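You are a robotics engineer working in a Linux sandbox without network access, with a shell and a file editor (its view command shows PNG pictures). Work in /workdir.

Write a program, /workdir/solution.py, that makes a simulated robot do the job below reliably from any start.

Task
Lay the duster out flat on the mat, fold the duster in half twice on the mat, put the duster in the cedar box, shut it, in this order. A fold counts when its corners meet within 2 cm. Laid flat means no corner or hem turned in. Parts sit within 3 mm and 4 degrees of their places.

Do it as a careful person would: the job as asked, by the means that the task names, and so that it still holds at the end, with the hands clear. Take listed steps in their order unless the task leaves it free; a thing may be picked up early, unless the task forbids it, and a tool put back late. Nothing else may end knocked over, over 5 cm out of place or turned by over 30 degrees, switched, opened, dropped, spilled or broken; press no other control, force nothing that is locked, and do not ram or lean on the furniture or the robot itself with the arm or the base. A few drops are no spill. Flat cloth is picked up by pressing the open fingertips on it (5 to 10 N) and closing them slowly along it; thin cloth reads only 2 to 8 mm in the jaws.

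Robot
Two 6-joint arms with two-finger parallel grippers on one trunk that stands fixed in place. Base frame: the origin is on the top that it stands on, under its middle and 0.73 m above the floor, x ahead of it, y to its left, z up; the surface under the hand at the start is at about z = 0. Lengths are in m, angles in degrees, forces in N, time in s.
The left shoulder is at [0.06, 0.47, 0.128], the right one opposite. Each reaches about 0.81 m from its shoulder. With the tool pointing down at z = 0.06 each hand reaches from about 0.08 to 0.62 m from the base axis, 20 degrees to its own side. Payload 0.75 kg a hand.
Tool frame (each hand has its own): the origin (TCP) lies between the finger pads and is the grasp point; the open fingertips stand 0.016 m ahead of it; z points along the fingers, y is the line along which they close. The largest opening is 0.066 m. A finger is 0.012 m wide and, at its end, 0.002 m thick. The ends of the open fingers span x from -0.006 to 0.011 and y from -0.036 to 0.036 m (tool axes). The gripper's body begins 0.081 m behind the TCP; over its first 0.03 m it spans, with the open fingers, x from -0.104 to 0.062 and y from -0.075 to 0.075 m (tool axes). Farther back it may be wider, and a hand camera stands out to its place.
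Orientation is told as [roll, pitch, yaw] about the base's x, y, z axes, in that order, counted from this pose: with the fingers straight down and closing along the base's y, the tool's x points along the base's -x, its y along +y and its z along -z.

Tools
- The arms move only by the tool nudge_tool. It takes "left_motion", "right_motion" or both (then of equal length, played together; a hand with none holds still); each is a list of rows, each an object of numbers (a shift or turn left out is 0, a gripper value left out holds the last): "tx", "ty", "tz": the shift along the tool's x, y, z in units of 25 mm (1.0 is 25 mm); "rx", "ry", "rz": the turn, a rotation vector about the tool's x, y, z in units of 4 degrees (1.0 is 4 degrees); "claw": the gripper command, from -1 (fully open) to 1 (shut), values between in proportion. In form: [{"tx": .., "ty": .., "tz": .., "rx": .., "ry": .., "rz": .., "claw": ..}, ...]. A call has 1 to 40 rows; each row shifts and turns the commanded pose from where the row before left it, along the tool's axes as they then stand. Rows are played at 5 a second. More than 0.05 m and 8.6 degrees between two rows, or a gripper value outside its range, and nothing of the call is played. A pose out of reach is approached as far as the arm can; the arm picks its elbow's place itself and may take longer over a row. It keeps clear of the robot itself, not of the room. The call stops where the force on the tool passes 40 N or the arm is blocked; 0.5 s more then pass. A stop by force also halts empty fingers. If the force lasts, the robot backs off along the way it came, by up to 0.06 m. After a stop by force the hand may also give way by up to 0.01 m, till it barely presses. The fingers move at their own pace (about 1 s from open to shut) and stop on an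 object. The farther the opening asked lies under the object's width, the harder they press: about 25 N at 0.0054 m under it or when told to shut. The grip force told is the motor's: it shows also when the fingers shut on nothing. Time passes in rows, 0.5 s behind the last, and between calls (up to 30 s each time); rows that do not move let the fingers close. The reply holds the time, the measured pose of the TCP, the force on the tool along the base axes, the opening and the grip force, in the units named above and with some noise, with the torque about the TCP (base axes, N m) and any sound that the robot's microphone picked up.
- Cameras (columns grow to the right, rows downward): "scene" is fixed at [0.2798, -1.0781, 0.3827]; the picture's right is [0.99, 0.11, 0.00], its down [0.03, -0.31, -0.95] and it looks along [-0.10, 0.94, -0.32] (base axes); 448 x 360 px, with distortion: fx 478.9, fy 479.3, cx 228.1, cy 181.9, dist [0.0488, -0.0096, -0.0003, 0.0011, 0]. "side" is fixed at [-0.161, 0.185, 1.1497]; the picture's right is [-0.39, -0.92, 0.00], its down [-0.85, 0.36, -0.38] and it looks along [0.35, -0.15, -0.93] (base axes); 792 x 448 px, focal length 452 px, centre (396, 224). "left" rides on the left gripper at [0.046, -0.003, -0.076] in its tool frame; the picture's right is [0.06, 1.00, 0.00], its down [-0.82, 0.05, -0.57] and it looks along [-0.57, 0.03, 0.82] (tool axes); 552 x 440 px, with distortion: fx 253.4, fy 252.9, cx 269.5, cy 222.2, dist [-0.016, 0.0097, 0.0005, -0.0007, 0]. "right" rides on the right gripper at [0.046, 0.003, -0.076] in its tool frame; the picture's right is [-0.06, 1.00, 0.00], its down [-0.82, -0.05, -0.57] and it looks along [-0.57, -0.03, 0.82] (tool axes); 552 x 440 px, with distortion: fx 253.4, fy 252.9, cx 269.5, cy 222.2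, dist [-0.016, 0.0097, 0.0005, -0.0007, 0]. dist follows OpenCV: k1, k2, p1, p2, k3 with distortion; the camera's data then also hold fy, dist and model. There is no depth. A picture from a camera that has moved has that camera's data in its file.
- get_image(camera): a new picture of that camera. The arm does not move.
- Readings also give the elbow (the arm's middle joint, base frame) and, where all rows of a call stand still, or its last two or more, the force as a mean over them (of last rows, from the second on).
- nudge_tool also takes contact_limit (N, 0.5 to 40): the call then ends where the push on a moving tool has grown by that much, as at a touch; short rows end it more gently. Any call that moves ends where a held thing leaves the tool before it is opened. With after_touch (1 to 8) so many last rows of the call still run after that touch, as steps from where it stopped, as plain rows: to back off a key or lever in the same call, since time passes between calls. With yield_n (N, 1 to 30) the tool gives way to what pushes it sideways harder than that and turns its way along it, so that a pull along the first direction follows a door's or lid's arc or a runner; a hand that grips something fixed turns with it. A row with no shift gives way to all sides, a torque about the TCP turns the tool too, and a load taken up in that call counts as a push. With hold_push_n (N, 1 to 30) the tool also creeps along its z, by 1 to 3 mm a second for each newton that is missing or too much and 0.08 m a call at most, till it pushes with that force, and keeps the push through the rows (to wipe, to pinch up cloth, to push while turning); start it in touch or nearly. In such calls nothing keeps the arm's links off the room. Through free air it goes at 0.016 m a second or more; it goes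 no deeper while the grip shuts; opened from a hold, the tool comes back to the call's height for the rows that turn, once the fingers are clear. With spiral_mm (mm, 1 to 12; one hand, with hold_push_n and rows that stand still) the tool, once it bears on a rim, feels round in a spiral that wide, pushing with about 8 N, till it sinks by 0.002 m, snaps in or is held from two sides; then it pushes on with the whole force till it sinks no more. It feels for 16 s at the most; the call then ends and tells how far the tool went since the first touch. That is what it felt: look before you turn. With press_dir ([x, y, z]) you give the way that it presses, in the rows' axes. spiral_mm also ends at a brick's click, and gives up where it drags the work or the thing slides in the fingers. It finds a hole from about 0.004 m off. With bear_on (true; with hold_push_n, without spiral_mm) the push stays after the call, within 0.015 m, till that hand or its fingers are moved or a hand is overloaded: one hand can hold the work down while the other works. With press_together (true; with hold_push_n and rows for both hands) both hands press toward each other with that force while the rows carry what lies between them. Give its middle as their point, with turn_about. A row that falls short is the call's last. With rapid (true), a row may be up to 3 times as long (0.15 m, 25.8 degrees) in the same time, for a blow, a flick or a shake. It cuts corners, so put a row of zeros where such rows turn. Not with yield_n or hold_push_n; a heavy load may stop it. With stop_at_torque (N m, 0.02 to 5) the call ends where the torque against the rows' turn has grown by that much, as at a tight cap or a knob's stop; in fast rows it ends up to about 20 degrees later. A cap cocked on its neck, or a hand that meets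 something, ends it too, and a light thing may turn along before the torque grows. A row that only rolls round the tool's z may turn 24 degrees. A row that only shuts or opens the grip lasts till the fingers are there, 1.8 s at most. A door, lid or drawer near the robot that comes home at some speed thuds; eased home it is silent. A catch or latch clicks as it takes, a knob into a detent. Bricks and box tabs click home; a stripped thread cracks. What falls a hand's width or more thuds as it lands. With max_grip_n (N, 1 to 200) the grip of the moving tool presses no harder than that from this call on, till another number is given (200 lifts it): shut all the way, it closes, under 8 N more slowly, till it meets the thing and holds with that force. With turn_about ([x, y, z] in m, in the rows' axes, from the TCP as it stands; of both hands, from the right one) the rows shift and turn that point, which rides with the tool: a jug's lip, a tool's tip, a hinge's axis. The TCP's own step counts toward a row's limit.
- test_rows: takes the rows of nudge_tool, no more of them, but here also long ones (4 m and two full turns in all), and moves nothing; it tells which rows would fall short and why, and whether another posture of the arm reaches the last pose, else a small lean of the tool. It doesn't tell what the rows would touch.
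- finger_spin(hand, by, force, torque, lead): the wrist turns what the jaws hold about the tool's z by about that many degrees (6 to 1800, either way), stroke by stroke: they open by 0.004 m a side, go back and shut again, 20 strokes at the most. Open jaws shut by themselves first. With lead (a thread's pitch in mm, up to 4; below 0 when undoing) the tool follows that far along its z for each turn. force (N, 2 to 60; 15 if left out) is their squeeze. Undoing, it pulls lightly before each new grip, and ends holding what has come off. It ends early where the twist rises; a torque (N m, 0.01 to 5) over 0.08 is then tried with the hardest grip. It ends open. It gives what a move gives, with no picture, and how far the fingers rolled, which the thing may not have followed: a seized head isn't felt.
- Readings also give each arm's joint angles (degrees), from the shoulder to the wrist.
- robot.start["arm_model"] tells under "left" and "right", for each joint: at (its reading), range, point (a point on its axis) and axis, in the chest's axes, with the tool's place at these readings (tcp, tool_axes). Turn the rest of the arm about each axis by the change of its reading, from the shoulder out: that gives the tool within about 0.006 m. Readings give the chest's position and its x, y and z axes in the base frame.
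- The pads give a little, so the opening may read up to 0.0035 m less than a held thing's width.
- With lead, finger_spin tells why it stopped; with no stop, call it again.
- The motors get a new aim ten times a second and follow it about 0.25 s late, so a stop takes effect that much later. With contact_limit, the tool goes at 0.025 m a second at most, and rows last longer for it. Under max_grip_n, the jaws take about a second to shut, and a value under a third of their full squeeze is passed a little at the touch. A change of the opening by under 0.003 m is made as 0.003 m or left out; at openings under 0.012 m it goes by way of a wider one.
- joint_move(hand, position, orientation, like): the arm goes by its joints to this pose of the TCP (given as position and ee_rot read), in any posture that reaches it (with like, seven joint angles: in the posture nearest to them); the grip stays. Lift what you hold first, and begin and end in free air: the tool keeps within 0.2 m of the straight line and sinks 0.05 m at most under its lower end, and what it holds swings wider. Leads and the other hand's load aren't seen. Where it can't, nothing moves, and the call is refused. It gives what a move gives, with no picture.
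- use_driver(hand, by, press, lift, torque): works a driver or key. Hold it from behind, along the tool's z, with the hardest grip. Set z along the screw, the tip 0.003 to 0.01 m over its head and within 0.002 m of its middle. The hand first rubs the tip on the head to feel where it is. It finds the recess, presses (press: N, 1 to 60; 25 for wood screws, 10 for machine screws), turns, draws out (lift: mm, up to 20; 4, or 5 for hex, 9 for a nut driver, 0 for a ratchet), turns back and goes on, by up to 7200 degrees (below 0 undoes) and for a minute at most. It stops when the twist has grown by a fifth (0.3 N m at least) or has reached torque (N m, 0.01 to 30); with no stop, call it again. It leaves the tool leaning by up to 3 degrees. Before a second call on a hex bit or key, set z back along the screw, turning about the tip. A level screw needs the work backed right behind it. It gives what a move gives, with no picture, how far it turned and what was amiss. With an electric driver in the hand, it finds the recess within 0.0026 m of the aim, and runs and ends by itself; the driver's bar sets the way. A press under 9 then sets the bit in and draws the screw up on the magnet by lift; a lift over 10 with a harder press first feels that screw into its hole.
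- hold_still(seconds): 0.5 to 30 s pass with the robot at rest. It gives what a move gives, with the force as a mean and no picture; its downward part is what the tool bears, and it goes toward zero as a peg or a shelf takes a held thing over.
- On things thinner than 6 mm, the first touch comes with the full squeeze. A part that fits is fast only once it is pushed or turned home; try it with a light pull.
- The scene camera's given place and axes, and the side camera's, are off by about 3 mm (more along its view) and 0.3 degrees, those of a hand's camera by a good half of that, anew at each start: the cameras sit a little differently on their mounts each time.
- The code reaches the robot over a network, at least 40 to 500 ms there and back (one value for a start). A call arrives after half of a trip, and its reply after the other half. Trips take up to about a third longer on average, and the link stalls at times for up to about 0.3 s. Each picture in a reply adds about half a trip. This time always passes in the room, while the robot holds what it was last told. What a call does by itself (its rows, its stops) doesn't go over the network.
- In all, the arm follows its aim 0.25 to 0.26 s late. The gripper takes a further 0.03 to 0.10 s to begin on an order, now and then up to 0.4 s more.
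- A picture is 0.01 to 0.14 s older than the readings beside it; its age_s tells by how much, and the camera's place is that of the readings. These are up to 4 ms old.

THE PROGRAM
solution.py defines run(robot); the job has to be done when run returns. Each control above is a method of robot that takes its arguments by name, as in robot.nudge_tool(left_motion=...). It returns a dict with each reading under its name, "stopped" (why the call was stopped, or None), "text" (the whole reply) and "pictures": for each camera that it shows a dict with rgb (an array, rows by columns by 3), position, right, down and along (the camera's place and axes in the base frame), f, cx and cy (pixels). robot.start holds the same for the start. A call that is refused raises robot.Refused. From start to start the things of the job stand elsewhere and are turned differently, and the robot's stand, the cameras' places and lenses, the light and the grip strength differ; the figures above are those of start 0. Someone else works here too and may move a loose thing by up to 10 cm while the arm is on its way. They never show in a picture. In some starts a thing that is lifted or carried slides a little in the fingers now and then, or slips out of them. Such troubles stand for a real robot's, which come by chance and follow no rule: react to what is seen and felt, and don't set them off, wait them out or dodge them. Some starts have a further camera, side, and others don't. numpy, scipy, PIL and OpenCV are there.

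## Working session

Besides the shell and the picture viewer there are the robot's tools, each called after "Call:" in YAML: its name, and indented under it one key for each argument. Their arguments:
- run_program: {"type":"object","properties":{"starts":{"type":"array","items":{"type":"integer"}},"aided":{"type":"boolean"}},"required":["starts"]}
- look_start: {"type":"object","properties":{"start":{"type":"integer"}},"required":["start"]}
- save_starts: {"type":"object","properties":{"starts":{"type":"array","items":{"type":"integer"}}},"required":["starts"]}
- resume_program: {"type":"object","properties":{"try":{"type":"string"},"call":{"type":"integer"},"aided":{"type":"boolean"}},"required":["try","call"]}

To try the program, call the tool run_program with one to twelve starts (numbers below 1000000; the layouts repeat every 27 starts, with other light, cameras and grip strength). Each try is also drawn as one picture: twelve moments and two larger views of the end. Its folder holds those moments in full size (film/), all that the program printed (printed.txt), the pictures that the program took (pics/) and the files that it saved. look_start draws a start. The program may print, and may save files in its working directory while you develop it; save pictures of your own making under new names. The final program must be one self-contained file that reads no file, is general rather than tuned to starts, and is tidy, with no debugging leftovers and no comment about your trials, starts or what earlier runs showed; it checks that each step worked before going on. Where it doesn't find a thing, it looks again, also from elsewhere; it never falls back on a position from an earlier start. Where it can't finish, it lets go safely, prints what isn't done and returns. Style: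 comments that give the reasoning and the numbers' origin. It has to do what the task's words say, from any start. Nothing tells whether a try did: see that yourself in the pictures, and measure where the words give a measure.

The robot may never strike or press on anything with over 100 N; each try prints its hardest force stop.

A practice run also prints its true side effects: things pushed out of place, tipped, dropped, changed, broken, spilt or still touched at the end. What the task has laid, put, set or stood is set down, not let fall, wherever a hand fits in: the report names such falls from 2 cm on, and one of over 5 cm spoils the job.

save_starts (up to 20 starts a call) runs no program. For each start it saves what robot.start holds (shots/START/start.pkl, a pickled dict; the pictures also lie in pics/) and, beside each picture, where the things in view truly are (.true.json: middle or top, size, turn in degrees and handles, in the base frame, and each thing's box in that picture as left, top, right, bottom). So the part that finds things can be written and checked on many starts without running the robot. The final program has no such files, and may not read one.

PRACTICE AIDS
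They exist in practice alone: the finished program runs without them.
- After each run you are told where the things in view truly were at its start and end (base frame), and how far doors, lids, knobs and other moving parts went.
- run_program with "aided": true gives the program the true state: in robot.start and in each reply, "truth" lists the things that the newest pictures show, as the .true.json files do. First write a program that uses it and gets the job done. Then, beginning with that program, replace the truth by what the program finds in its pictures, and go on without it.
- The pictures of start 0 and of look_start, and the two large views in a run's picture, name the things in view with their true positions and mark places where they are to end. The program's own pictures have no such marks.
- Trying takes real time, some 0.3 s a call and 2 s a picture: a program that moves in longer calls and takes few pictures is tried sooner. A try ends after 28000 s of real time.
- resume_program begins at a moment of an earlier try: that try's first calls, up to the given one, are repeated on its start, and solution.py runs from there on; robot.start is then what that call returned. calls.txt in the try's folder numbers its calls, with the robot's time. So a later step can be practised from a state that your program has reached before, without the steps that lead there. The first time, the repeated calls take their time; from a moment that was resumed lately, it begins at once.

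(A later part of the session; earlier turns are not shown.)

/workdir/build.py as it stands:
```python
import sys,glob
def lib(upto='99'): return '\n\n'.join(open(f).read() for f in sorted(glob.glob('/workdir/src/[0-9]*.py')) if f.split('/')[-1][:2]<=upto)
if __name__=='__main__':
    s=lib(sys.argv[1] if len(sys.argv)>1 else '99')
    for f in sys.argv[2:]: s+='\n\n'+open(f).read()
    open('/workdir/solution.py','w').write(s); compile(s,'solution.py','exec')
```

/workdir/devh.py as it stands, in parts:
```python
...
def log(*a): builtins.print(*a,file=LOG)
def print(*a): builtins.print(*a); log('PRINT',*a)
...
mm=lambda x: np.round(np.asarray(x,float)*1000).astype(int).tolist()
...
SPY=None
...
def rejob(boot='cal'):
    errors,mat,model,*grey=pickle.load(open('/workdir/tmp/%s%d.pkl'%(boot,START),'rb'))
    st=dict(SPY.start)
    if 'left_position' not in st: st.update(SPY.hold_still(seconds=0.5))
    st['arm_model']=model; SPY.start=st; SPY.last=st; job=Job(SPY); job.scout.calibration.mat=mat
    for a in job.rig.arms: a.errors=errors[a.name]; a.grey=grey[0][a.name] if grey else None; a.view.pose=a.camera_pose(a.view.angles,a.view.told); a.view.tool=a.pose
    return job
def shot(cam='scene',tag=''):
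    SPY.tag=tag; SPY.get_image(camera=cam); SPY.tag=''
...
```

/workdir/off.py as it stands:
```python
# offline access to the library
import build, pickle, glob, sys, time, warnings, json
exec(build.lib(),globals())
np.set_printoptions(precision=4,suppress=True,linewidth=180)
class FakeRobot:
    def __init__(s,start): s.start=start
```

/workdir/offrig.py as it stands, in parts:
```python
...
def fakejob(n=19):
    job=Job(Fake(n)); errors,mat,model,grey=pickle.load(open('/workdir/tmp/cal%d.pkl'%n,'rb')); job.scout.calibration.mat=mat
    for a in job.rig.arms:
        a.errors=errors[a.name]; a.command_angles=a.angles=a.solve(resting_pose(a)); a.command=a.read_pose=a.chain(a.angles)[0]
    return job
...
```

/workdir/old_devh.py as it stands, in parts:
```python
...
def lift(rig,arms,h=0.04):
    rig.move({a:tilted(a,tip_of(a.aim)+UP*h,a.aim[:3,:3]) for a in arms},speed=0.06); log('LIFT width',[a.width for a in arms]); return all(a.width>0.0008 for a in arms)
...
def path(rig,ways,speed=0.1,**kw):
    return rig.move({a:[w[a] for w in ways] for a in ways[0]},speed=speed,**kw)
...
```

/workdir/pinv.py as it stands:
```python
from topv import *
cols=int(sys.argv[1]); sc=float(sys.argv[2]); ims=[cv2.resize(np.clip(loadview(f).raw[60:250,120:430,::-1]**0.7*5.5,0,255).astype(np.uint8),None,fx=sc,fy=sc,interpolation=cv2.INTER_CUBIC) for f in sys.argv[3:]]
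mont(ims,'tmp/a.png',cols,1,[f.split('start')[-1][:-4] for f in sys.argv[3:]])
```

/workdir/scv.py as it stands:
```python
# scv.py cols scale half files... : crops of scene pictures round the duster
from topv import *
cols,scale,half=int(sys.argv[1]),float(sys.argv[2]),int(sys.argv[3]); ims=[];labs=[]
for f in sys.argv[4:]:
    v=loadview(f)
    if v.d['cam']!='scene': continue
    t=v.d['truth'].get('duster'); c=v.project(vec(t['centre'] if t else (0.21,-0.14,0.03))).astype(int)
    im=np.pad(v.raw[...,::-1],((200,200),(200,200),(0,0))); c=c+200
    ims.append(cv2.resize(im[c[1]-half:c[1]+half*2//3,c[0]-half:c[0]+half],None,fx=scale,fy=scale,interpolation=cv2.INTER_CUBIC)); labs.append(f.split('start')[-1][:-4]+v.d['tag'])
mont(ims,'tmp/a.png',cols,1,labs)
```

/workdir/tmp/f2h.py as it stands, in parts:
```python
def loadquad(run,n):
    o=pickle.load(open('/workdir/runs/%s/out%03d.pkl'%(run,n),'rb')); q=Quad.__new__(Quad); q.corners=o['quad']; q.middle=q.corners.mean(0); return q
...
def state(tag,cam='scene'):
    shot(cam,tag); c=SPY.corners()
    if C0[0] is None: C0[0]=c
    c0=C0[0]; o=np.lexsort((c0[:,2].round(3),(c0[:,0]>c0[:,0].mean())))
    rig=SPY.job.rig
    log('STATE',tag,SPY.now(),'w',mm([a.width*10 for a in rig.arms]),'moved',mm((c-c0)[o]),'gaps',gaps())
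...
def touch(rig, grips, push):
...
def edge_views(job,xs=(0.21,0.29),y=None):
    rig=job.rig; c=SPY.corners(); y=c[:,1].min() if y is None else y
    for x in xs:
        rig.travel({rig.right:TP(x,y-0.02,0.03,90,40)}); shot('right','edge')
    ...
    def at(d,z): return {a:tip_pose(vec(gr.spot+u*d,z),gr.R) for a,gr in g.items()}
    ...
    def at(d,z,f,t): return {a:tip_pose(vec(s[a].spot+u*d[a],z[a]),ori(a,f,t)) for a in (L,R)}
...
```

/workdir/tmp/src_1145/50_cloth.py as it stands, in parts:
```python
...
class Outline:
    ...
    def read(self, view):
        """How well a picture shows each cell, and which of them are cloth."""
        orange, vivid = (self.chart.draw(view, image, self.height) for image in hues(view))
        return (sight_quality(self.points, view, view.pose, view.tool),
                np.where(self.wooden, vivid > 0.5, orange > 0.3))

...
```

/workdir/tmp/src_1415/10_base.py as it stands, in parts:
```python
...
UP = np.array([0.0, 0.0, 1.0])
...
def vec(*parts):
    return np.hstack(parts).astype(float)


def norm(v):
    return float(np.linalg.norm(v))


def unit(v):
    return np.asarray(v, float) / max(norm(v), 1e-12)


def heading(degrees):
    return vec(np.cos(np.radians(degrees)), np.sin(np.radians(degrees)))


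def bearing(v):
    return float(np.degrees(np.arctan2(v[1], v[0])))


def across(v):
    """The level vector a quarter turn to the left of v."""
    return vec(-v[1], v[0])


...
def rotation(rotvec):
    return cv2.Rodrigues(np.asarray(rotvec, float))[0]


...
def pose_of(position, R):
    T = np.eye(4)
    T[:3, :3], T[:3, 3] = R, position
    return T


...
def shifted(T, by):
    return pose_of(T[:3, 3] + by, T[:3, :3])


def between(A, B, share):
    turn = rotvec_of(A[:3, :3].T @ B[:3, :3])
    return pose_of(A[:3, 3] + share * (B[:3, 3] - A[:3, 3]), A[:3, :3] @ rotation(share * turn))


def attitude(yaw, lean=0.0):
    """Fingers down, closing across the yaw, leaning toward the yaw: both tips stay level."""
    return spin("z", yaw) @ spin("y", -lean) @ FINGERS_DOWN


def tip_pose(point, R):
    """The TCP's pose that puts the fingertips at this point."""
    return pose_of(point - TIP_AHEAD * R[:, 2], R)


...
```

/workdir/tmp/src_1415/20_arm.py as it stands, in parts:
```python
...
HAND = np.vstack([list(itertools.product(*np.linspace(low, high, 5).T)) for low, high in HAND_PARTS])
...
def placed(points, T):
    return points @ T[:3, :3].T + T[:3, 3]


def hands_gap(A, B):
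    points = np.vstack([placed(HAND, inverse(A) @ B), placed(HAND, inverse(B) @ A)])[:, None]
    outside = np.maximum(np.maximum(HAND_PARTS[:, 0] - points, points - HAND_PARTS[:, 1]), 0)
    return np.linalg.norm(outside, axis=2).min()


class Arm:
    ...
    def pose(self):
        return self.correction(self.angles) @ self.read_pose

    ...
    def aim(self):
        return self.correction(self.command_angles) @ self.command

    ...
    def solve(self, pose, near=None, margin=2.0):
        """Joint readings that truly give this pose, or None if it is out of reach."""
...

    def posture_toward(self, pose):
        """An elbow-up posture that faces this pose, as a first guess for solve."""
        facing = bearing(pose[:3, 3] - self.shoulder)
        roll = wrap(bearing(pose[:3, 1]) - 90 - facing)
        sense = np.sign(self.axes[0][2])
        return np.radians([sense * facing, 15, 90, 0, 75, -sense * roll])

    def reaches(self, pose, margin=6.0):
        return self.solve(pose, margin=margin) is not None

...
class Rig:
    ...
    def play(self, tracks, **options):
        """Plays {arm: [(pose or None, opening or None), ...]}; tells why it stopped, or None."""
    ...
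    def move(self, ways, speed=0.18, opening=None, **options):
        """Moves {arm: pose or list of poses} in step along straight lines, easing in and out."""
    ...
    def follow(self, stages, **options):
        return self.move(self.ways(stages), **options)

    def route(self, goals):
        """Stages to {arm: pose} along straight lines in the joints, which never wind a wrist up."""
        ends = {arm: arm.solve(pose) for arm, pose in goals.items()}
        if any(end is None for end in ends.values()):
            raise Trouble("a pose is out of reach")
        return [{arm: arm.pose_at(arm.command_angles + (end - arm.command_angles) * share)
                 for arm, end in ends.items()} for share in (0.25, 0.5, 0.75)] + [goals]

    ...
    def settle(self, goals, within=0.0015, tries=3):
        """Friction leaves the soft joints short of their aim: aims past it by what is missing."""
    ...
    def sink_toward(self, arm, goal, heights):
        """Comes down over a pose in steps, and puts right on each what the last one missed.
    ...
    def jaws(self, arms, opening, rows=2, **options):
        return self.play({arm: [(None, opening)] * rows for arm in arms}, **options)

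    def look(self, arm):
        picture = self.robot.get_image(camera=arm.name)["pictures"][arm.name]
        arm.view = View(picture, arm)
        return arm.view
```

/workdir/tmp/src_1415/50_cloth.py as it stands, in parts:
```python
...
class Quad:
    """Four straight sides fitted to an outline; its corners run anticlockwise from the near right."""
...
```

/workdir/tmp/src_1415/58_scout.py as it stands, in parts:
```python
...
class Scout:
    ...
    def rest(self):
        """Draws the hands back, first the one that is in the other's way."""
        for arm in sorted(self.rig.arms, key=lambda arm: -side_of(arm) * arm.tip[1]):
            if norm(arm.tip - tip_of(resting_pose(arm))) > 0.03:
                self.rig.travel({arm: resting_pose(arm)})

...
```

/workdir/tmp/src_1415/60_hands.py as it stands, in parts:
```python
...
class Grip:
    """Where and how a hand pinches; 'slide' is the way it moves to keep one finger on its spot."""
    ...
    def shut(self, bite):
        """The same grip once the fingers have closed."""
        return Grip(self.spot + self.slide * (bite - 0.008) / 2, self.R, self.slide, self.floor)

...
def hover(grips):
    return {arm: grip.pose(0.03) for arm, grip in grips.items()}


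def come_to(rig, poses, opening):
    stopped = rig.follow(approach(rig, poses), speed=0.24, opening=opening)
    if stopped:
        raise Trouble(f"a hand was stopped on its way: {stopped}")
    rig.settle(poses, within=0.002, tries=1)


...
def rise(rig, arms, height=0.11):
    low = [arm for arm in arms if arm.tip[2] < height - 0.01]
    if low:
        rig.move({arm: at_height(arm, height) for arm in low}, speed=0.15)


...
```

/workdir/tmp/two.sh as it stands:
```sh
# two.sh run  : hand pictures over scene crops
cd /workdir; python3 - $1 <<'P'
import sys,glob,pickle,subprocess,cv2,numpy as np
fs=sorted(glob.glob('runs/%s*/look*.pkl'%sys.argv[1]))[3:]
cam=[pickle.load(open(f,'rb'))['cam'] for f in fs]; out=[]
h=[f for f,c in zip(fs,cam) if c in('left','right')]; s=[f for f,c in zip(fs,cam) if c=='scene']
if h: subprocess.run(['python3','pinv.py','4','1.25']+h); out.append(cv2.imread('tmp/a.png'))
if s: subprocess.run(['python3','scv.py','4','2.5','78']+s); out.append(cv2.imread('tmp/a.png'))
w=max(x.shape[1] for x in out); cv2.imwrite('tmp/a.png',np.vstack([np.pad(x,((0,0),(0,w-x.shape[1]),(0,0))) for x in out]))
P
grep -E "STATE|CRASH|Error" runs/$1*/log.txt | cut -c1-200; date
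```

View /workdir/tmp/a.png

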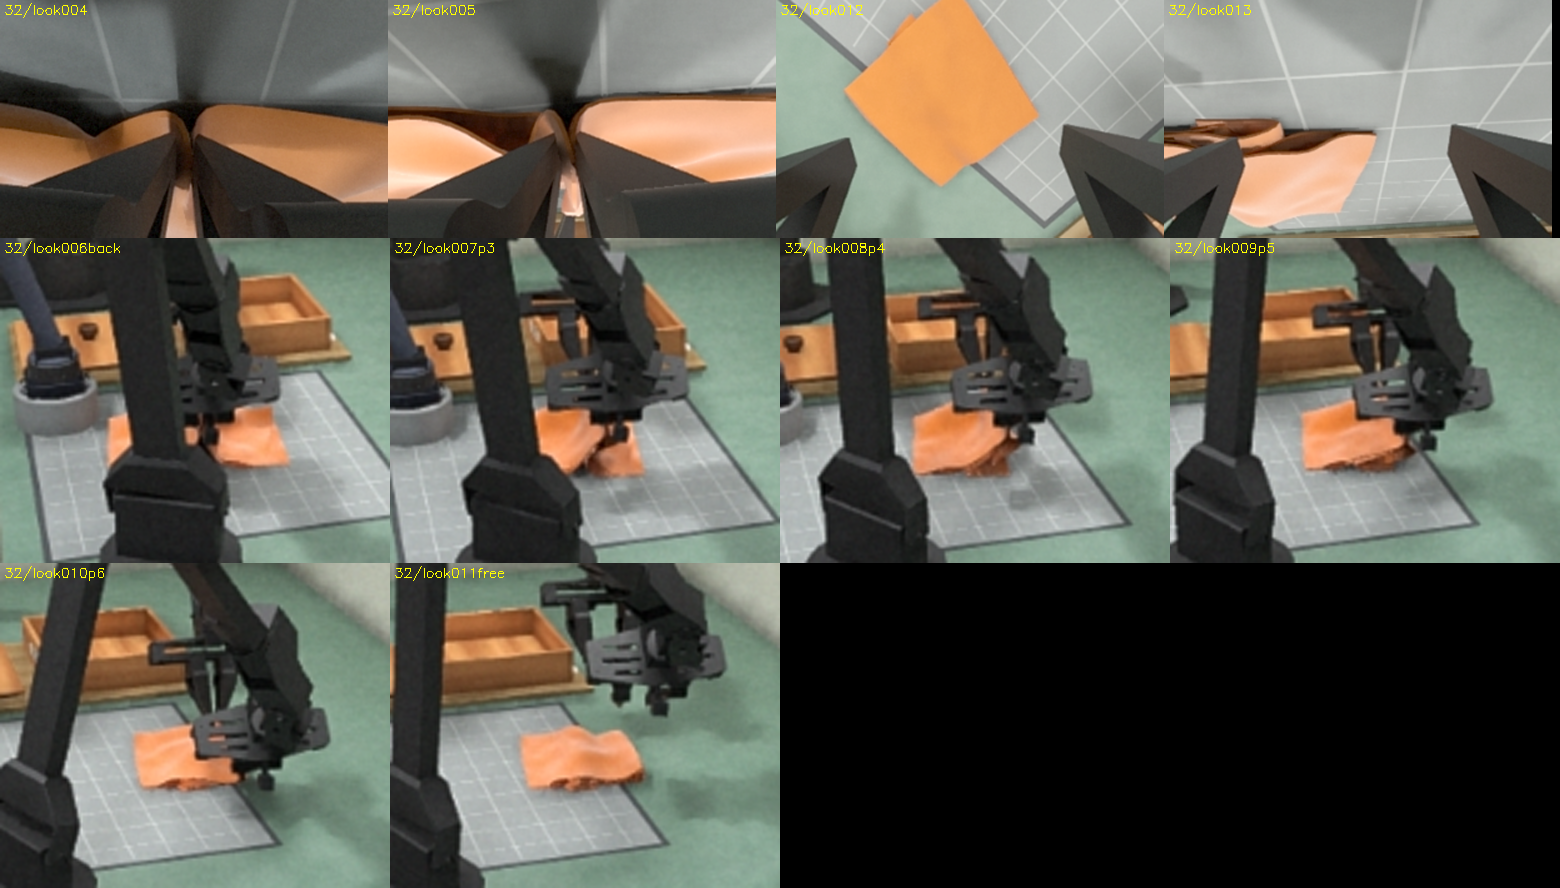

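```bash
cd /workdir; cat offrig.py | head -60; cat >> tmp/f2h.py <<'E'

def beak_R(direction,tilt,side):
    """fingers point along 'direction' (level part), tilted from the vertical; closing in that vertical plane"""
    return rotation(-vec(across(direction),0)*np.radians(tilt))@attitude(bearing(direction)+side)
def low_tip(point,R,opening):
    return tip_pose(point+R[:,1]*np.sign(R[2,1])*opening/2,R)
E
cat > tmp/t4.py <<'E'
import sys; sys.path.insert(0,'/workdir')
from offrig import *
exec(open('/workdir/tmp/f2h.py').read())
job=fakejob(32); rig=job.rig; L,R=rig.arms
print(np.degrees(R.limits).round())
q=loadquad('060_start32',6); print(q.corners)
K,M=q.at(1,0),q.at(1,1); v=unit(M-K); u=unit(q.at(1,0.5)-q.at(0,0.5)); U=vec(u,0)
for off in (0,20,35,45,60):
  for side in (90,-90):
    for tilt in (45,55):
        d=heading(bearing(-u)-off); RR=beak_R(d,tilt,side)
        P=[low_tip(vec(M+0.01*u-0.035*v,0.003),RR,0.05),low_tip(vec(M-0.03*u-0.035*v,0.003),RR,0.05),low_tip(vec(K-0.03*u+0.02*v,0.003),RR,0.05)]
        sol=[R.solve(p) for p in P]
        out=[]
        for aL in (0.03,0.05):
          for yaw in (180,0):
            RL=rotation(U*np.radians(-45))@attitude(bearing(u)+yaw)
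            pl=tip_pose(vec(M-aL*u-0.022*v,0.03),RL)
            out.append((int(L.reaches(pl)),int(1000*min(hands_gap(pl,p) for p in P))))
        print(off,side,tilt,[None if s is None else np.degrees(s[3:]).round().tolist() for s in sol][::2],int(1000*placed(HAND,P[0])[:,2].min()),out)
E
python3 tmp/t4.py
```

```text
from off import *
np.set_printoptions(legacy='1.25')
mm=lambda x: np.round(np.asarray(x,float)*1000).astype(int).tolist()
class Fake:
    class Refused(Exception): pass
    def __init__(s,n): s.start=pickle.load(open('/workdir/shots/%d/start.pkl'%n,'rb'))
    def get_image(s,camera): return s.start
    def test_rows(s,**k): return dict(text='')
def fakejob(n=19):
    job=Job(Fake(n)); errors,mat,model,grey=pickle.load(open('/workdir/tmp/cal%d.pkl'%n,'rb')); job.scout.calibration.mat=mat
    for a in job.rig.arms:
        a.errors=errors[a.name]; a.command_angles=a.angles=a.solve(resting_pose(a)); a.command=a.read_pose=a.chain(a.angles)[0]
    return job
def synth(job,poly):
    poly=np.array(poly,float); o=Outline(poly.mean(0),0.003,job.scout.wooden); m=np.zeros(o.orange.shape,np.uint8)
    cv2.fillPoly(m,[np.round((poly-o.chart.origin)/o.CELL)[:,::-1].astype(np.int32)],1); o.mask=m>0; o.looks=[]; return o.close()
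def rect(c,a,b,t=0): return [c+spin('z',t)[:2,:2]@vec(x*a/2,y*b/2) for x,y in((-1,-1),(1,-1),(1,1),(-1,1))]
def desc(p):
    if p is None: return 'NONE'
    return str([(a.name[0],mm(g.spot),round(wrap(bearing(g.R[:,1])-90)),round(np.degrees(np.arccos(min(1,-g.R[2,2]))))) for a,g in p.grips.items()])+' '+str(mm(getattr(p,'start',0)))+str(mm(getattr(p,'end',0)))
def why(job,makers,most=8):
    rig=job.rig
    for make in itertools.islice(makers,most):
        try: p=make(); st=p.stages(rig)
        except Trouble as t: print('  trouble',t); continue
        bad=[(i,a.name[0],mm(tip_of(T))) for i,s in enumerate(st) for a,T in s.items() if not a.reaches(T,1.0)]
        pair={a:a.aim for a in rig.arms}; g=[]
        for s in st: pair={**pair,**s}; g.append(hands_gap(*pair.values()))
        print(' ',desc(p),'clear',clears(st,job.scout.wooden),'unreach',bad,'gaps',mm(g))
[[-175.  175.]
 [-104.   70.]
 [   2.  178.]
 [-175.  175.]
 [-105.  126.]
 [-175.  175.]]
[[ 0.0728 -0.1736]
 [ 0.3484 -0.19  ]
 [ 0.3551 -0.0502]
 [ 0.0839 -0.0385]]
0 90 45 [[34.0, 111.0, 131.0], [29.0, 97.0, 118.0]] 31 [(1, 0), (1, 0), (1, 0), (1, 0)]
0 90 55 [None, [34.0, 107.0, 118.0]] 13 [(1, 0), (1, 0), (1, 7), (1, 0)]
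0 -90 45 [[34.0, 111.0, -49.0], [29.0, 97.0, -62.0]] 31 [(1, 0), (1, 0), (1, 0), (1, 0)]
0 -90 55 [None, [34.0, 107.0, -62.0]] 13 [(1, 0), (1, 0), (1, 6), (1, 0)]
20 90 45 [[40.0, 94.0, 139.0], [38.0, 86.0, 127.0]] 31 [(1, 0), (1, 0), (1, 0), (1, 0)]
20 90 55 [[47.0, 102.0, 138.0], [43.0, 94.0, 125.0]] 13 [(1, 6), (1, 5), (1, 17), (1, 6)]
20 -90 45 [[40.0, 94.0, -41.0], [38.0, 86.0, -53.0]] 31 [(1, 0), (1, 0), (1, 0), (1, 0)]
20 -90 55 [[47.0, 102.0, -41.0], [43.0, 94.0, -55.0]] 13 [(1, 2), (1, 0), (1, 17), (1, 0)]
35 90 45 [None, [45.0, 76.0, 133.0]] 31 [(1, 1), (1, 1), (1, 3), (1, 1)]
35 90 55 [[53.0, 88.0, 141.0], [51.0, 83.0, 128.0]] 13 [(1, 13), (1, 13), (1, 24), (1, 13)]
35 -90 45 [[46.0, 82.0, -36.0], [45.0, 76.0, -47.0]] 31 [(1, 0), (1, 0), (1, 3), (1, 0)]
35 -90 55 [[53.0, 88.0, -39.0], [51.0, 83.0, -52.0]] 13 [(1, 11), (1, 1), (1, 24), (1, 11)]
45 90 45 [None, None] 31 [(1, 3), (1, 3), (1, 7), (1, 3)]
45 90 55 [None, None] 13 [(1, 17), (1, 17), (1, 28), (1, 17)]
45 -90 45 [[50.0, 73.0, -32.0], [50.0, 70.0, -44.0]] 31 [(1, 0), (1, 0), (1, 7), (1, 0)]
45 -90 55 [[58.0, 79.0, -38.0], [56.0, 76.0, -51.0]] 13 [(1, 15), (1, 7), (1, 28), (1, 15)]
60 90 45 [None, None] 31 [(1, 8), (1, 8), (1, 12), (1, 8)]
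60 90 55 [None, None] 13 [(1, 25), (1, 25), (1, 33), (1, 25)]
60 -90 45 [[56.0, 60.0, -28.0], [58.0, 59.0, -40.0]] 31 [(1, 5), (1, 0), (1, 12), (1, 5)]
60 -90 55 [[67.0, 65.0, -38.0], [67.0, 66.0, -50.0]] 13 [(1, 24), (1, 16), (1, 33), (1, 24)]
```

```bash
cd /workdir; python3 - <<'E'
import re
s=open('src/20_arm.py').read()
old=s[s.index('    def posture_toward'):s.index('    def reaches')]
print(old)
E
cat > tmp/t4.py <<'E'
import sys; sys.path.insert(0,'/workdir')
from offrig import *
exec(open('/workdir/tmp/f2h.py').read())
job=fakejob(32); rig=job.rig; L,R=rig.arms
q=loadquad('060_start32',6)
K,M=q.at(1,0),q.at(1,1); v=unit(M-K); u=unit(q.at(1,0.5)-q.at(0,0.5)); U=vec(u,0)
print(L.axes,R.axes)
for off in (20,35):
  for side in (90,-90):
    for tilt in (45,52):
        d=heading(bearing(-u)-off); RR=beak_R(d,tilt,side)
        P=[low_tip(vec(M+0.01*u-0.035*v,0.003),RR,0.05),low_tip(vec(M-0.03*u-0.035*v,0.003),RR,0.05)]
        out=[]
        for aL,lean,tl in ((0.03,25,45),(0.03,25,25),(0.03,35,30),(0.045,25,45)):
          for yaw in (180,0):
            RL=rotation(U*np.radians(-tl))@attitude(bearing(u)+yaw,lean*heading(yaw)[0])
            pl=tip_pose(vec(M-aL*u-0.022*v,0.03),RL)
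            out.append((int(L.reaches(pl)),int(1000*min(hands_gap(pl,p) for p in P))))
        print(off,side,tilt,'bracket',(-RR[:,0]).round(1),out)
E
python3 tmp/t4.py
```

```text
    def posture_toward(self, pose):
        """An elbow-up posture that faces this pose, as a first guess for solve."""
        facing = bearing(pose[:3, 3] - self.shoulder)
        roll = wrap(bearing(pose[:3, 1]) - 90 - facing)
        sense = np.sign(self.axes[0][2])
        return np.radians([sense * facing, 15, 90, 0, 75, -sense * roll])


[array([ 0.,  0., -1.]), array([0.0006, 1.    , 0.    ]), array([0.0006, 1.    , 0.    ]), array([-0.9822,  0.0006, -0.1877]), array([0.    , 1.    , 0.0029]), array([ 0.0151, -0.0029,  0.9999])] [array([0., 0., 1.]), array([-0.263 ,  0.9648,  0.    ]), array([-0.263 ,  0.9648,  0.    ]), array([0.946 , 0.2578, 0.1966]), array([-0.2634,  0.9647,  0.0022]), array([-0.0137, -0.0015, -0.9999])]
20 90 45 bracket [-0.4 -0.9 -0. ] [(1, 16), (1, 11), (1, 5), (1, 0), (1, 18), (1, 12), (1, 29), (1, 18)]
20 90 52 bracket [-0.4 -0.9 -0. ] [(1, 31), (1, 22), (1, 17), (1, 9), (1, 34), (1, 26), (1, 45), (1, 32)]
20 -90 45 bracket [0.4 0.9 0. ] [(1, 16), (1, 3), (1, 1), (1, 0), (1, 18), (1, 12), (1, 29), (1, 18)]
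20 -90 52 bracket [0.4 0.9 0. ] [(1, 31), (1, 19), (1, 13), (1, 9), (1, 34), (1, 26), (1, 45), (1, 32)]
35 90 45 bracket [-0.6 -0.8  0. ] [(1, 21), (1, 16), (1, 1), (1, 0), (1, 14), (1, 14), (1, 32), (1, 25)]
35 90 52 bracket [-0.6 -0.8  0. ] [(1, 36), (1, 28), (1, 13), (1, 11), (1, 29), (1, 26), (1, 47), (1, 39)]
35 -90 45 bracket [0.6 0.8 0. ] [(1, 21), (1, 16), (1, 1), (1, 0), (1, 14), (1, 14), (1, 32), (1, 25)]
35 -90 52 bracket [0.6 0.8 0. ] [(1, 36), (1, 28), (1, 13), (1, 11), (1, 29), (1, 26), (1, 47), (1, 39)]
```

```bash
cd /workdir; cat >> tmp/f2h.py <<'E'
def close2(rig,grips,aims,start,to):
    for _ in range(5):
        n=2+int(max(min(start[a],a.width)-to[a] for a in grips)/0.005)
        tr={}
        for a,g in grips.items():
            op=vec(np.linspace(min(start[a],a.width),to[a],n)[1:],to[a],to[a]); cl=(start[a]-np.maximum(op-0.003,0.003))/2
            tr[a]=[(shifted(aims[a],vec(g.slide,0)*w),o) for w,o in zip(cl,op)]
        if not rig.play(tr): break
class Turn:
    def __init__(s,rig,q,aL=0.035,bL=0.022,biteL=0.03,lean=25,off=30,tilt=50,depth=0.028,inset=0.018,op=0.05,lift=0.03,entry=0.035,drag=0.02,over=0.0,zR=0.012,zL=0.02):
        L,R=rig.arms; s.biteL=biteL; s.op=op
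        K,M=q.at(1,0),q.at(1,1); v=unit(M-K); u=unit(q.at(1,0.5)-q.at(0,0.5)); U=vec(u,0); s.u,s.v=u,v
        s.g=Grip(M-aL*u-(bL-biteL/2)*v,attitude(bearing(u)+180,-lean),-v); sL=s.g.shut(biteL).spot
        rot=lambda ax,deg: rotation(ax*np.radians(deg))
        RL=rot(U,-45)@s.g.R; axis=rot(U,-45)@-UP
        s.lift=[tip_pose(vec(sL,0.015),s.g.R),tip_pose(vec(sL,lift),RL)]
        R0=beak_R(heading(bearing(-u)-off),tilt,-90); R1=beak_R(heading(bearing(u)+off),tilt-5,90); s.R0=R0
        Rm=attitude(bearing(u)+90,28)
        s.out=low_tip(vec(M+0.012*u-entry*v,0.004),R0,op); s.inn=low_tip(vec(M-depth*u-entry*v,0.004),R0,op)
        sR=K-depth*u+inset*v; s.sR=sR; s.end=low_tip(vec(sR,0.004),R0,op)
        sg=1 if (rot(axis,90)@U)[2]>0 else -1
        ori=lambda f:{L:rot(axis,sg*180*f)@RL,R:between(pose_of(0,R0),pose_of(0,Rm),2*f)[:3,:3] if f<0.5 else between(pose_of(0,Rm),pose_of(0,R1),2*f-1)[:3,:3]}
        sp={L:sL,R:sR}; a={L:(sL-q.at(0.5,1))@u,R:(sR-q.at(0.5,0))@u}; z0={L:lift,R:0.02}; z1={L:zL,R:zR}
        s.arc=[]
        for f in (0,0.15,0.3,0.45,0.6,0.75,0.9,1.0):
            o=ori(f); s.arc.append({h:tip_pose(vec(sp[h]+u*(drag-a[h]*(1-np.cos(np.pi*f))-over*f),a[h]*0.7*np.sin(np.pi*f)+z0[h]*(1-f)+z1[h]*f),o[h]) for h in (L,R)})
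E
cat > tmp/t4.py <<'E'
import sys; sys.path.insert(0,'/workdir')
from offrig import *
exec(open('/workdir/tmp/f2h.py').read())
job=fakejob(32); rig=job.rig; L,R=rig.arms
q=loadquad('060_start32',6)
for kw in [{},dict(lean=15),dict(aL=0.045)]:
    t=Turn(rig,q,**kw)
    st=[{L:t.lift[1],R:p} for p in (t.out,t.inn,t.end)]+t.arc
    print(kw,'gap',[int(1000*hands_gap(s[L],s[R])) for s in st],'reach',''.join('%d%d '%(L.reaches(s[L],1),R.reaches(s[R],1)) for s in st),'low',[int(1000*min(placed(HAND,p)[:,2].min() for p in s.values())) for s in st],'mast',[int(1000*np.linalg.norm(placed(HAND,s[L])[:,:2],axis=1).min()) for s in st][-3:])
    for h in (L,R):
        an=h.solve(t.g.pose(0) if h is L else t.out); print(h.name,np.degrees(an).round())
        for s in st[2:]:
            a2=h.solve(s[h],an,margin=-50); an=an if a2 is None else a2; print('   ',None if a2 is None else np.degrees(an).round())
E
python3 tmp/t4.py
```

```text
{} gap [71, 37, 90, 105, 115, 113, 120, 115, 113, 105, 98] reach 11 11 11 11 01 01 11 11 11 11 11  low [19, 19, 19, 19, 22, 12, 11, 9, 10, 16, 9] mast [138, 133, 128]
left [ 72.  47.  61. -26.  65. -98.]
    [ 66.  29. 100. -89.   5. -17.]
    [ 64.  31.  98. -72.   4. -36.]
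    [  62.   27.  105. -201.   12.   67.]
    [  61.   24.  110. -219.   25.   59.]
    None
    None
    None
    None
    None
right [ 34.  46.  69.  47.  89. -39.]
    [ 29.  33.  96.  45.  84. -51.]
    [ 26.  37.  89.  43.  87. -51.]
    [ 29.  23.  98.  39.  77. -57.]
    [ 35.   8. 111.  36.  64. -62.]
    [ 45.  -6. 126.  31.  47. -62.]
    [ 63. -15. 135.   8.  34. -39.]
    [ 84. -13. 140. -31.  34.   2.]
    [100.  -3. 141. -56.  43.  30.]
    [106.   6. 142. -67.  49.  40.]
{'lean': 15} gap [57, 24, 83, 97, 104, 93, 100, 95, 93, 94, 89] reach 11 11 11 11 01 11 11 11 11 11 11  low [23, 23, 23, 20, 42, 36, 36, 33, 33, 28, 19] mast [124, 113, 107]
left [  69.   50.   53.  -15.   71. -107.]
    [  62.   29.   98.   51.   10. -161.]
    [  59.   31.   95.   50.   12. -161.]
    [  59.   27.   99.   83.   14. -219.]
    None
    None
    None
    None
    None
    None
right [ 34.  46.  69.  47.  89. -39.]
    [ 29.  33.  96.  45.  84. -51.]
    [ 26.  37.  89.  43.  87. -51.]
    [ 29.  23.  98.  39.  77. -57.]
    [ 35.   8. 111.  36.  64. -62.]
    [ 45.  -6. 126.  31.  47. -62.]
    [ 63. -15. 135.   8.  34. -39.]
    [ 84. -13. 140. -31.  34.   2.]
    [100.  -3. 141. -56.  43.  30.]
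    [106.   6. 142. -67.  49.  40.]
{'aL': 0.045} gap [80, 45, 96, 111, 120, 118, 123, 119, 118, 110, 104] reach 11 11 11 11 01 01 11 11 11 11 11  low [19, 19, 19, 19, 19, 6, 4, 2, 5, 14, 9] mast [144, 142, 138]
left [ 73.  46.  62. -27.  65. -97.]
    [ 67.  29. 102. -94.   6. -12.]
    [ 65.  30.  99. -83.   4. -25.]
    [  63.   26.  106. -195.   13.   62.]
    [  61.   24.  111. -216.   25.   56.]
    None
    None
    None
    None
    None
right [ 34.  46.  69.  47.  89. -39.]
    [ 29.  33.  96.  45.  84. -51.]
    [ 26.  37.  89.  43.  87. -51.]
    [ 29.  23.  98.  39.  77. -57.]
    [ 35.   8. 111.  36.  64. -62.]
    [ 45.  -6. 126.  31.  47. -62.]
    [ 63. -15. 135.   8.  34. -39.]
    [ 84. -13. 140. -31.  34.   2.]
    [100.  -3. 141. -56.  43.  30.]
    [106.   6. 142. -67.  49.  40.]
```

```bash
cd /workdir; python3 - <<'E'
s=open('tmp/f2h.py').read()
s=s[:s.index('class Turn')]+'''class Turn:
    def __init__(s,rig,q,aL=0.035,bL=0.022,biteL=0.03,lean=30,tl=25,off=30,tilt=50,depth=0.028,inset=0.018,op=0.05,lift=0.03,entry=0.035,drag=0.02,over=0.0,zR=0.012,zL=0.02,tm=40):
        L,R=rig.arms; s.biteL=biteL; s.op=op
        K,M=q.at(1,0),q.at(1,1); v=unit(M-K); u=unit(q.at(1,0.5)-q.at(0,0.5)); U=vec(u,0); s.u,s.v=u,v
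        s.g=Grip(M-aL*u-(bL-biteL/2)*v,attitude(bearing(u),lean),-v); sL=s.g.shut(biteL).spot
        rot=lambda ax,deg: rotation(ax*np.radians(deg))
        LL=[rot(U,-tl)@s.g.R,attitude(bearing(u)-90,tm),rot(U,-35)@attitude(bearing(u)-180,lean-10)]
        s.lift=[tip_pose(vec(sL,0.015),s.g.R),tip_pose(vec(sL,lift),LL[0])]
        R0=beak_R(heading(bearing(-u)-off),tilt,-90); s.R0=R0
        RR=[R0,attitude(bearing(u)+90,28),beak_R(heading(bearing(u)+off),tilt-5,90)]
        s.out=low_tip(vec(M+0.012*u-entry*v,0.004),R0,op); s.inn=low_tip(vec(M-depth*u-entry*v,0.004),R0,op)
        sR=K-depth*u+inset*v; s.sR=sR; s.end=low_tip(vec(sR,0.004),R0,op)
        mix=lambda X,f: between(pose_of(0,X[int(f>0.5)]),pose_of(0,X[int(f>0.5)+1]),2*f-int(f>0.5))[:3,:3]
        sp={L:sL,R:sR}; a={L:(sL-q.at(0.5,1))@u,R:(sR-q.at(0.5,0))@u}; z0={L:lift,R:0.02}; z1={L:zL,R:zR}
        s.arc=[]
        for f in (0,0.15,0.3,0.45,0.6,0.75,0.9,1.0):
            o={L:mix(LL,f),R:mix(RR,f)}; s.arc.append({h:tip_pose(vec(sp[h]+u*(drag-a[h]*(1-np.cos(np.pi*f))-over*f),a[h]*0.7*np.sin(np.pi*f)+z0[h]*(1-f)+z1[h]*f),o[h]) for h in (L,R)})
'''
open('tmp/f2h.py','w').write(s)
E
sed -i 's/\[{},dict(lean=15),dict(aL=0.045)\]/[{}]/' tmp/t4.py; python3 tmp/t4.py
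```

```text
{} gap [44, 18, 56, 72, 68, 29, 14, 14, 31, 66, 71] reach 11 11 11 11 11 11 11 11 11 11 11  low [23, 23, 23, 20, 74, 113, 129, 122, 94, 58, 22] mast [90, 59, 59]
left [ 74.  46.  64. -32.  63.  87.]
    [ 71.  33.  86. -38.  33. 105.]
    [ 69.  35.  83. -36.  32. 101.]
    [ 66.  28.  90. -21.  21.  60.]
    [64. 23. 94. 13. 21.  2.]
    [ 65.  21.  95.  31.  29. -39.]
    [ 67.  19.  98.  42.  32. -73.]
    [  68.   21.  101.   51.   34. -108.]
    [  69.   25.   99.   53.   39. -137.]
    [  69.   29.   96.   51.   42. -153.]
right [ 34.  46.  69.  47.  89. -39.]
    [ 29.  33.  96.  45.  84. -51.]
    [ 26.  37.  89.  43.  87. -51.]
    [ 29.  23.  98.  39.  77. -57.]
    [ 35.   8. 111.  36.  64. -62.]
    [ 45.  -6. 126.  31.  47. -62.]
    [ 63. -15. 135.   8.  34. -39.]
    [ 84. -13. 140. -31.  34.   2.]
    [100.  -3. 141. -56.  43.  30.]
    [106.   6. 142. -67.  49.  40.]
```

```bash
cd /workdir; cat > exp.py <<'E'
exec(open('/workdir/tmp/f2h.py').read())
def main():
    job=rejob(); rig=job.rig; L,R=rig.arms; SPY.kind='x'
    q=loadquad('060_start32',6); job.scout.rest(); state('start')
    t=Turn(rig,q,drag=0.03); g={L:t.g}; U=vec(t.u,0)
    come_to(rig,hover(g),t.biteL); touch(rig,g,{L:6})
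    close2(rig,g,{L:L.aim},{L:t.biteL},{L:0}); rig.move({L:t.lift},speed=0.06); state('lifted')
    pre=shifted(t.out,U*0.01+UP*0.01)
    rig.follow(rig.route({R:shifted(pre,U*0.02+UP*0.05)})+[{R:pre}],speed=0.2,opening=t.op); rig.settle({R:pre},tries=1); state('pre','right')
    rig.sink_toward(R,t.out,(0.004,0.0)); log('STATE miss',mm(10*(R.pose[:3,3]-t.out[:3,3]))); lead=R.aim[:3,3]-t.out[:3,3]
    rig.move({R:shifted(t.inn,lead)},speed=0.03); log('STATE miss',mm(10*(R.pose[:3,3]-t.inn[:3,3]))); state('in','right'); shot()
    rig.move({R:shifted(between(t.inn,t.end,0.5),lead)},speed=0.04); state('half','right')
    rig.move({R:shifted(t.end,lead)},speed=0.04); rig.settle({R:t.end},tries=1); log('STATE miss',mm(10*(R.pose[:3,3]-t.end[:3,3]))); state('end','right'); shot()
    lead=R.aim[:3,3]-t.end[:3,3]
    for _ in range(3):
        ops=vec(np.linspace(min(R.width,t.op),0,8)[1:],0,0)
        if not rig.play({R:[(shifted(low_tip(vec(t.sR,0.010-0.006*o/t.op),t.R0,o),lead),o) for o in ops]}): break
    state('shut','right')
    rig.follow(t.arc[:4],speed=0.1); state('up'); rig.follow(t.arc[4:6],speed=0.1); state('over'); rig.follow(t.arc[6:],speed=0.1); state('laid'); shot('right'); shot('left')
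    rig.jaws(rig.arms,0.02,rows=4); state('open')
    rig.move({a:shifted(a.aim,-a.aim[:3,2]*0.05) for a in rig.arms},speed=0.06); rise(rig,rig.arms); state('free')
    job.scout.rest(); job.last_seen=vec(0.18,-0.11); Quad(job.look(0.12,0.005))
    edge_views(job,(0.16,))
E
python3 build.py 99 devh.py exp.py
```

```text
(no output)
```

Call:
resume_program:
  try: "060_start32"
  call: 145
  aided: true

```text
start 32: the program ran to its end; ended at 346 s after 50 calls; force stops 0; side effects: none; picture: runs/070_start32/film.png
truly, at the start (base frame, m): duster middle [0.269, -0.467, 0.017], its own corners [[0.33, -0.558, 0.006], [0.255, -0.539, 0.025], [0.195, -0.348, 0.003], [0.332, -0.5, 0.007]], 30% lying open; mat top [0.158, -0.131, 0.0], turned 90.0 degrees; duster box top [0.288, 0.204, 0.017], turned -180.0 degrees; cedar lid middle [0.063, 0.204, 0.027], turned -90.0 degrees; cedar box middle [0.288, 0.204, 0.035], turned -90.0 degrees; cedar box job board middle [0.183, 0.204, 0.006], turned -90.0 degrees
truly, at the end (base frame, m): duster middle [0.173, -0.102, 0.005], its own corners [[0.107, -0.165, 0.004], [0.112, -0.164, 0.001], [0.101, -0.154, 0.012], [0.101, -0.158, 0.003]], 26% lying open; mat top [0.158, -0.131, 0.0], turned 90.0 degrees; duster box top [0.288, 0.204, 0.017], turned -180.0 degrees; cedar lid middle [0.063, 0.204, 0.027], turned -90.0 degrees; cedar box middle [0.288, 0.204, 0.035], turned -90.0 degrees; cedar box job board middle [0.183, 0.204, 0.006], turned -90.0 degrees
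```

```bash
cd /workdir; sh tmp/two.sh 070
```

```text
STATE start t270 #4 w [660, 657] moved [[0, 0, 0], [0, 0, 0], [0, 0, 0], [0, 0, 0]] gaps [7, 270, 8, 268, 276, 263]
STATE lifted t289 #14 w [18, 297] moved [[4, 1, 0], [4, 2, 1], [10, 9, 0], [10, 8, 0]] gaps [7, 276, 9, 274, 282, 268]
STATE pre t293 #17 w [21, 498] moved [[4, 1, 0], [4, 2, 1], [10, 9, 0], [10, 8, 0]] gaps [7, 276, 9, 274, 282, 268]
STATE miss [24, -35, -27]
STATE miss [94, -69, -26]
STATE in t300 #21 w [18, 498] moved [[4, 1, 0], [4, 2, 1], [7, 18, 0], [8, 12, -1]] gaps [7, 273, 11, 272, 279, 266]
STATE half t303 #24 w [18, 495] moved [[4, 1, 0], [4, 2, 1], [-14, 15, 24], [-21, 7, 30]] gaps [7, 253, 20, 245, 259, 239]
STATE miss [-4, -33, -25]
STATE end t307 #27 w [18, 498] moved [[4, 1, 0], [4, 2, 1], [-2, 12, 20], [5, 10, 20]] gaps [7, 265, 5, 270, 271, 264]
STATE shut t311 #30 w [18, 24] moved [[4, 1, 0], [4, 2, 1], [-1, 14, 31], [2, 14, 34]] gaps [7, 267, 7, 268, 272, 263]
STATE up t315 #32 w [21, 24] moved [[43, 6, 0], [44, 6, 1], [-84, 30, 122], [-83, 27, 119]] gaps [6, 188, 9, 184, 190, 182]
STATE over t318 #34 w [21, 24] moved [[43, 6, 0], [44, 6, 1], [-200, 38, 104], [-190, 35, 99]] gaps [6, 109, 6, 105, 107, 106]
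STATE laid t321 #36 w [21, 24] moved [[31, 7, 0], [32, 8, 2], [-241, 44, 41], [-232, 38, 34]] gaps [6, 46, 9, 35, 43, 38]
STATE open t325 #40 w [201, 204] moved [[31, 7, 0], [32, 8, 1], [-247, 39, 26], [-238, 38, 24]] gaps [6, 31, 3, 26, 28, 29]
STATE free t329 #43 w [201, 204] moved [[31, 7, 0], [32, 8, 1], [-250, 34, 11], [-242, 32, 0]] gaps [6, 18, 10, 9, 15, 13]
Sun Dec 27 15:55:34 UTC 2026
```

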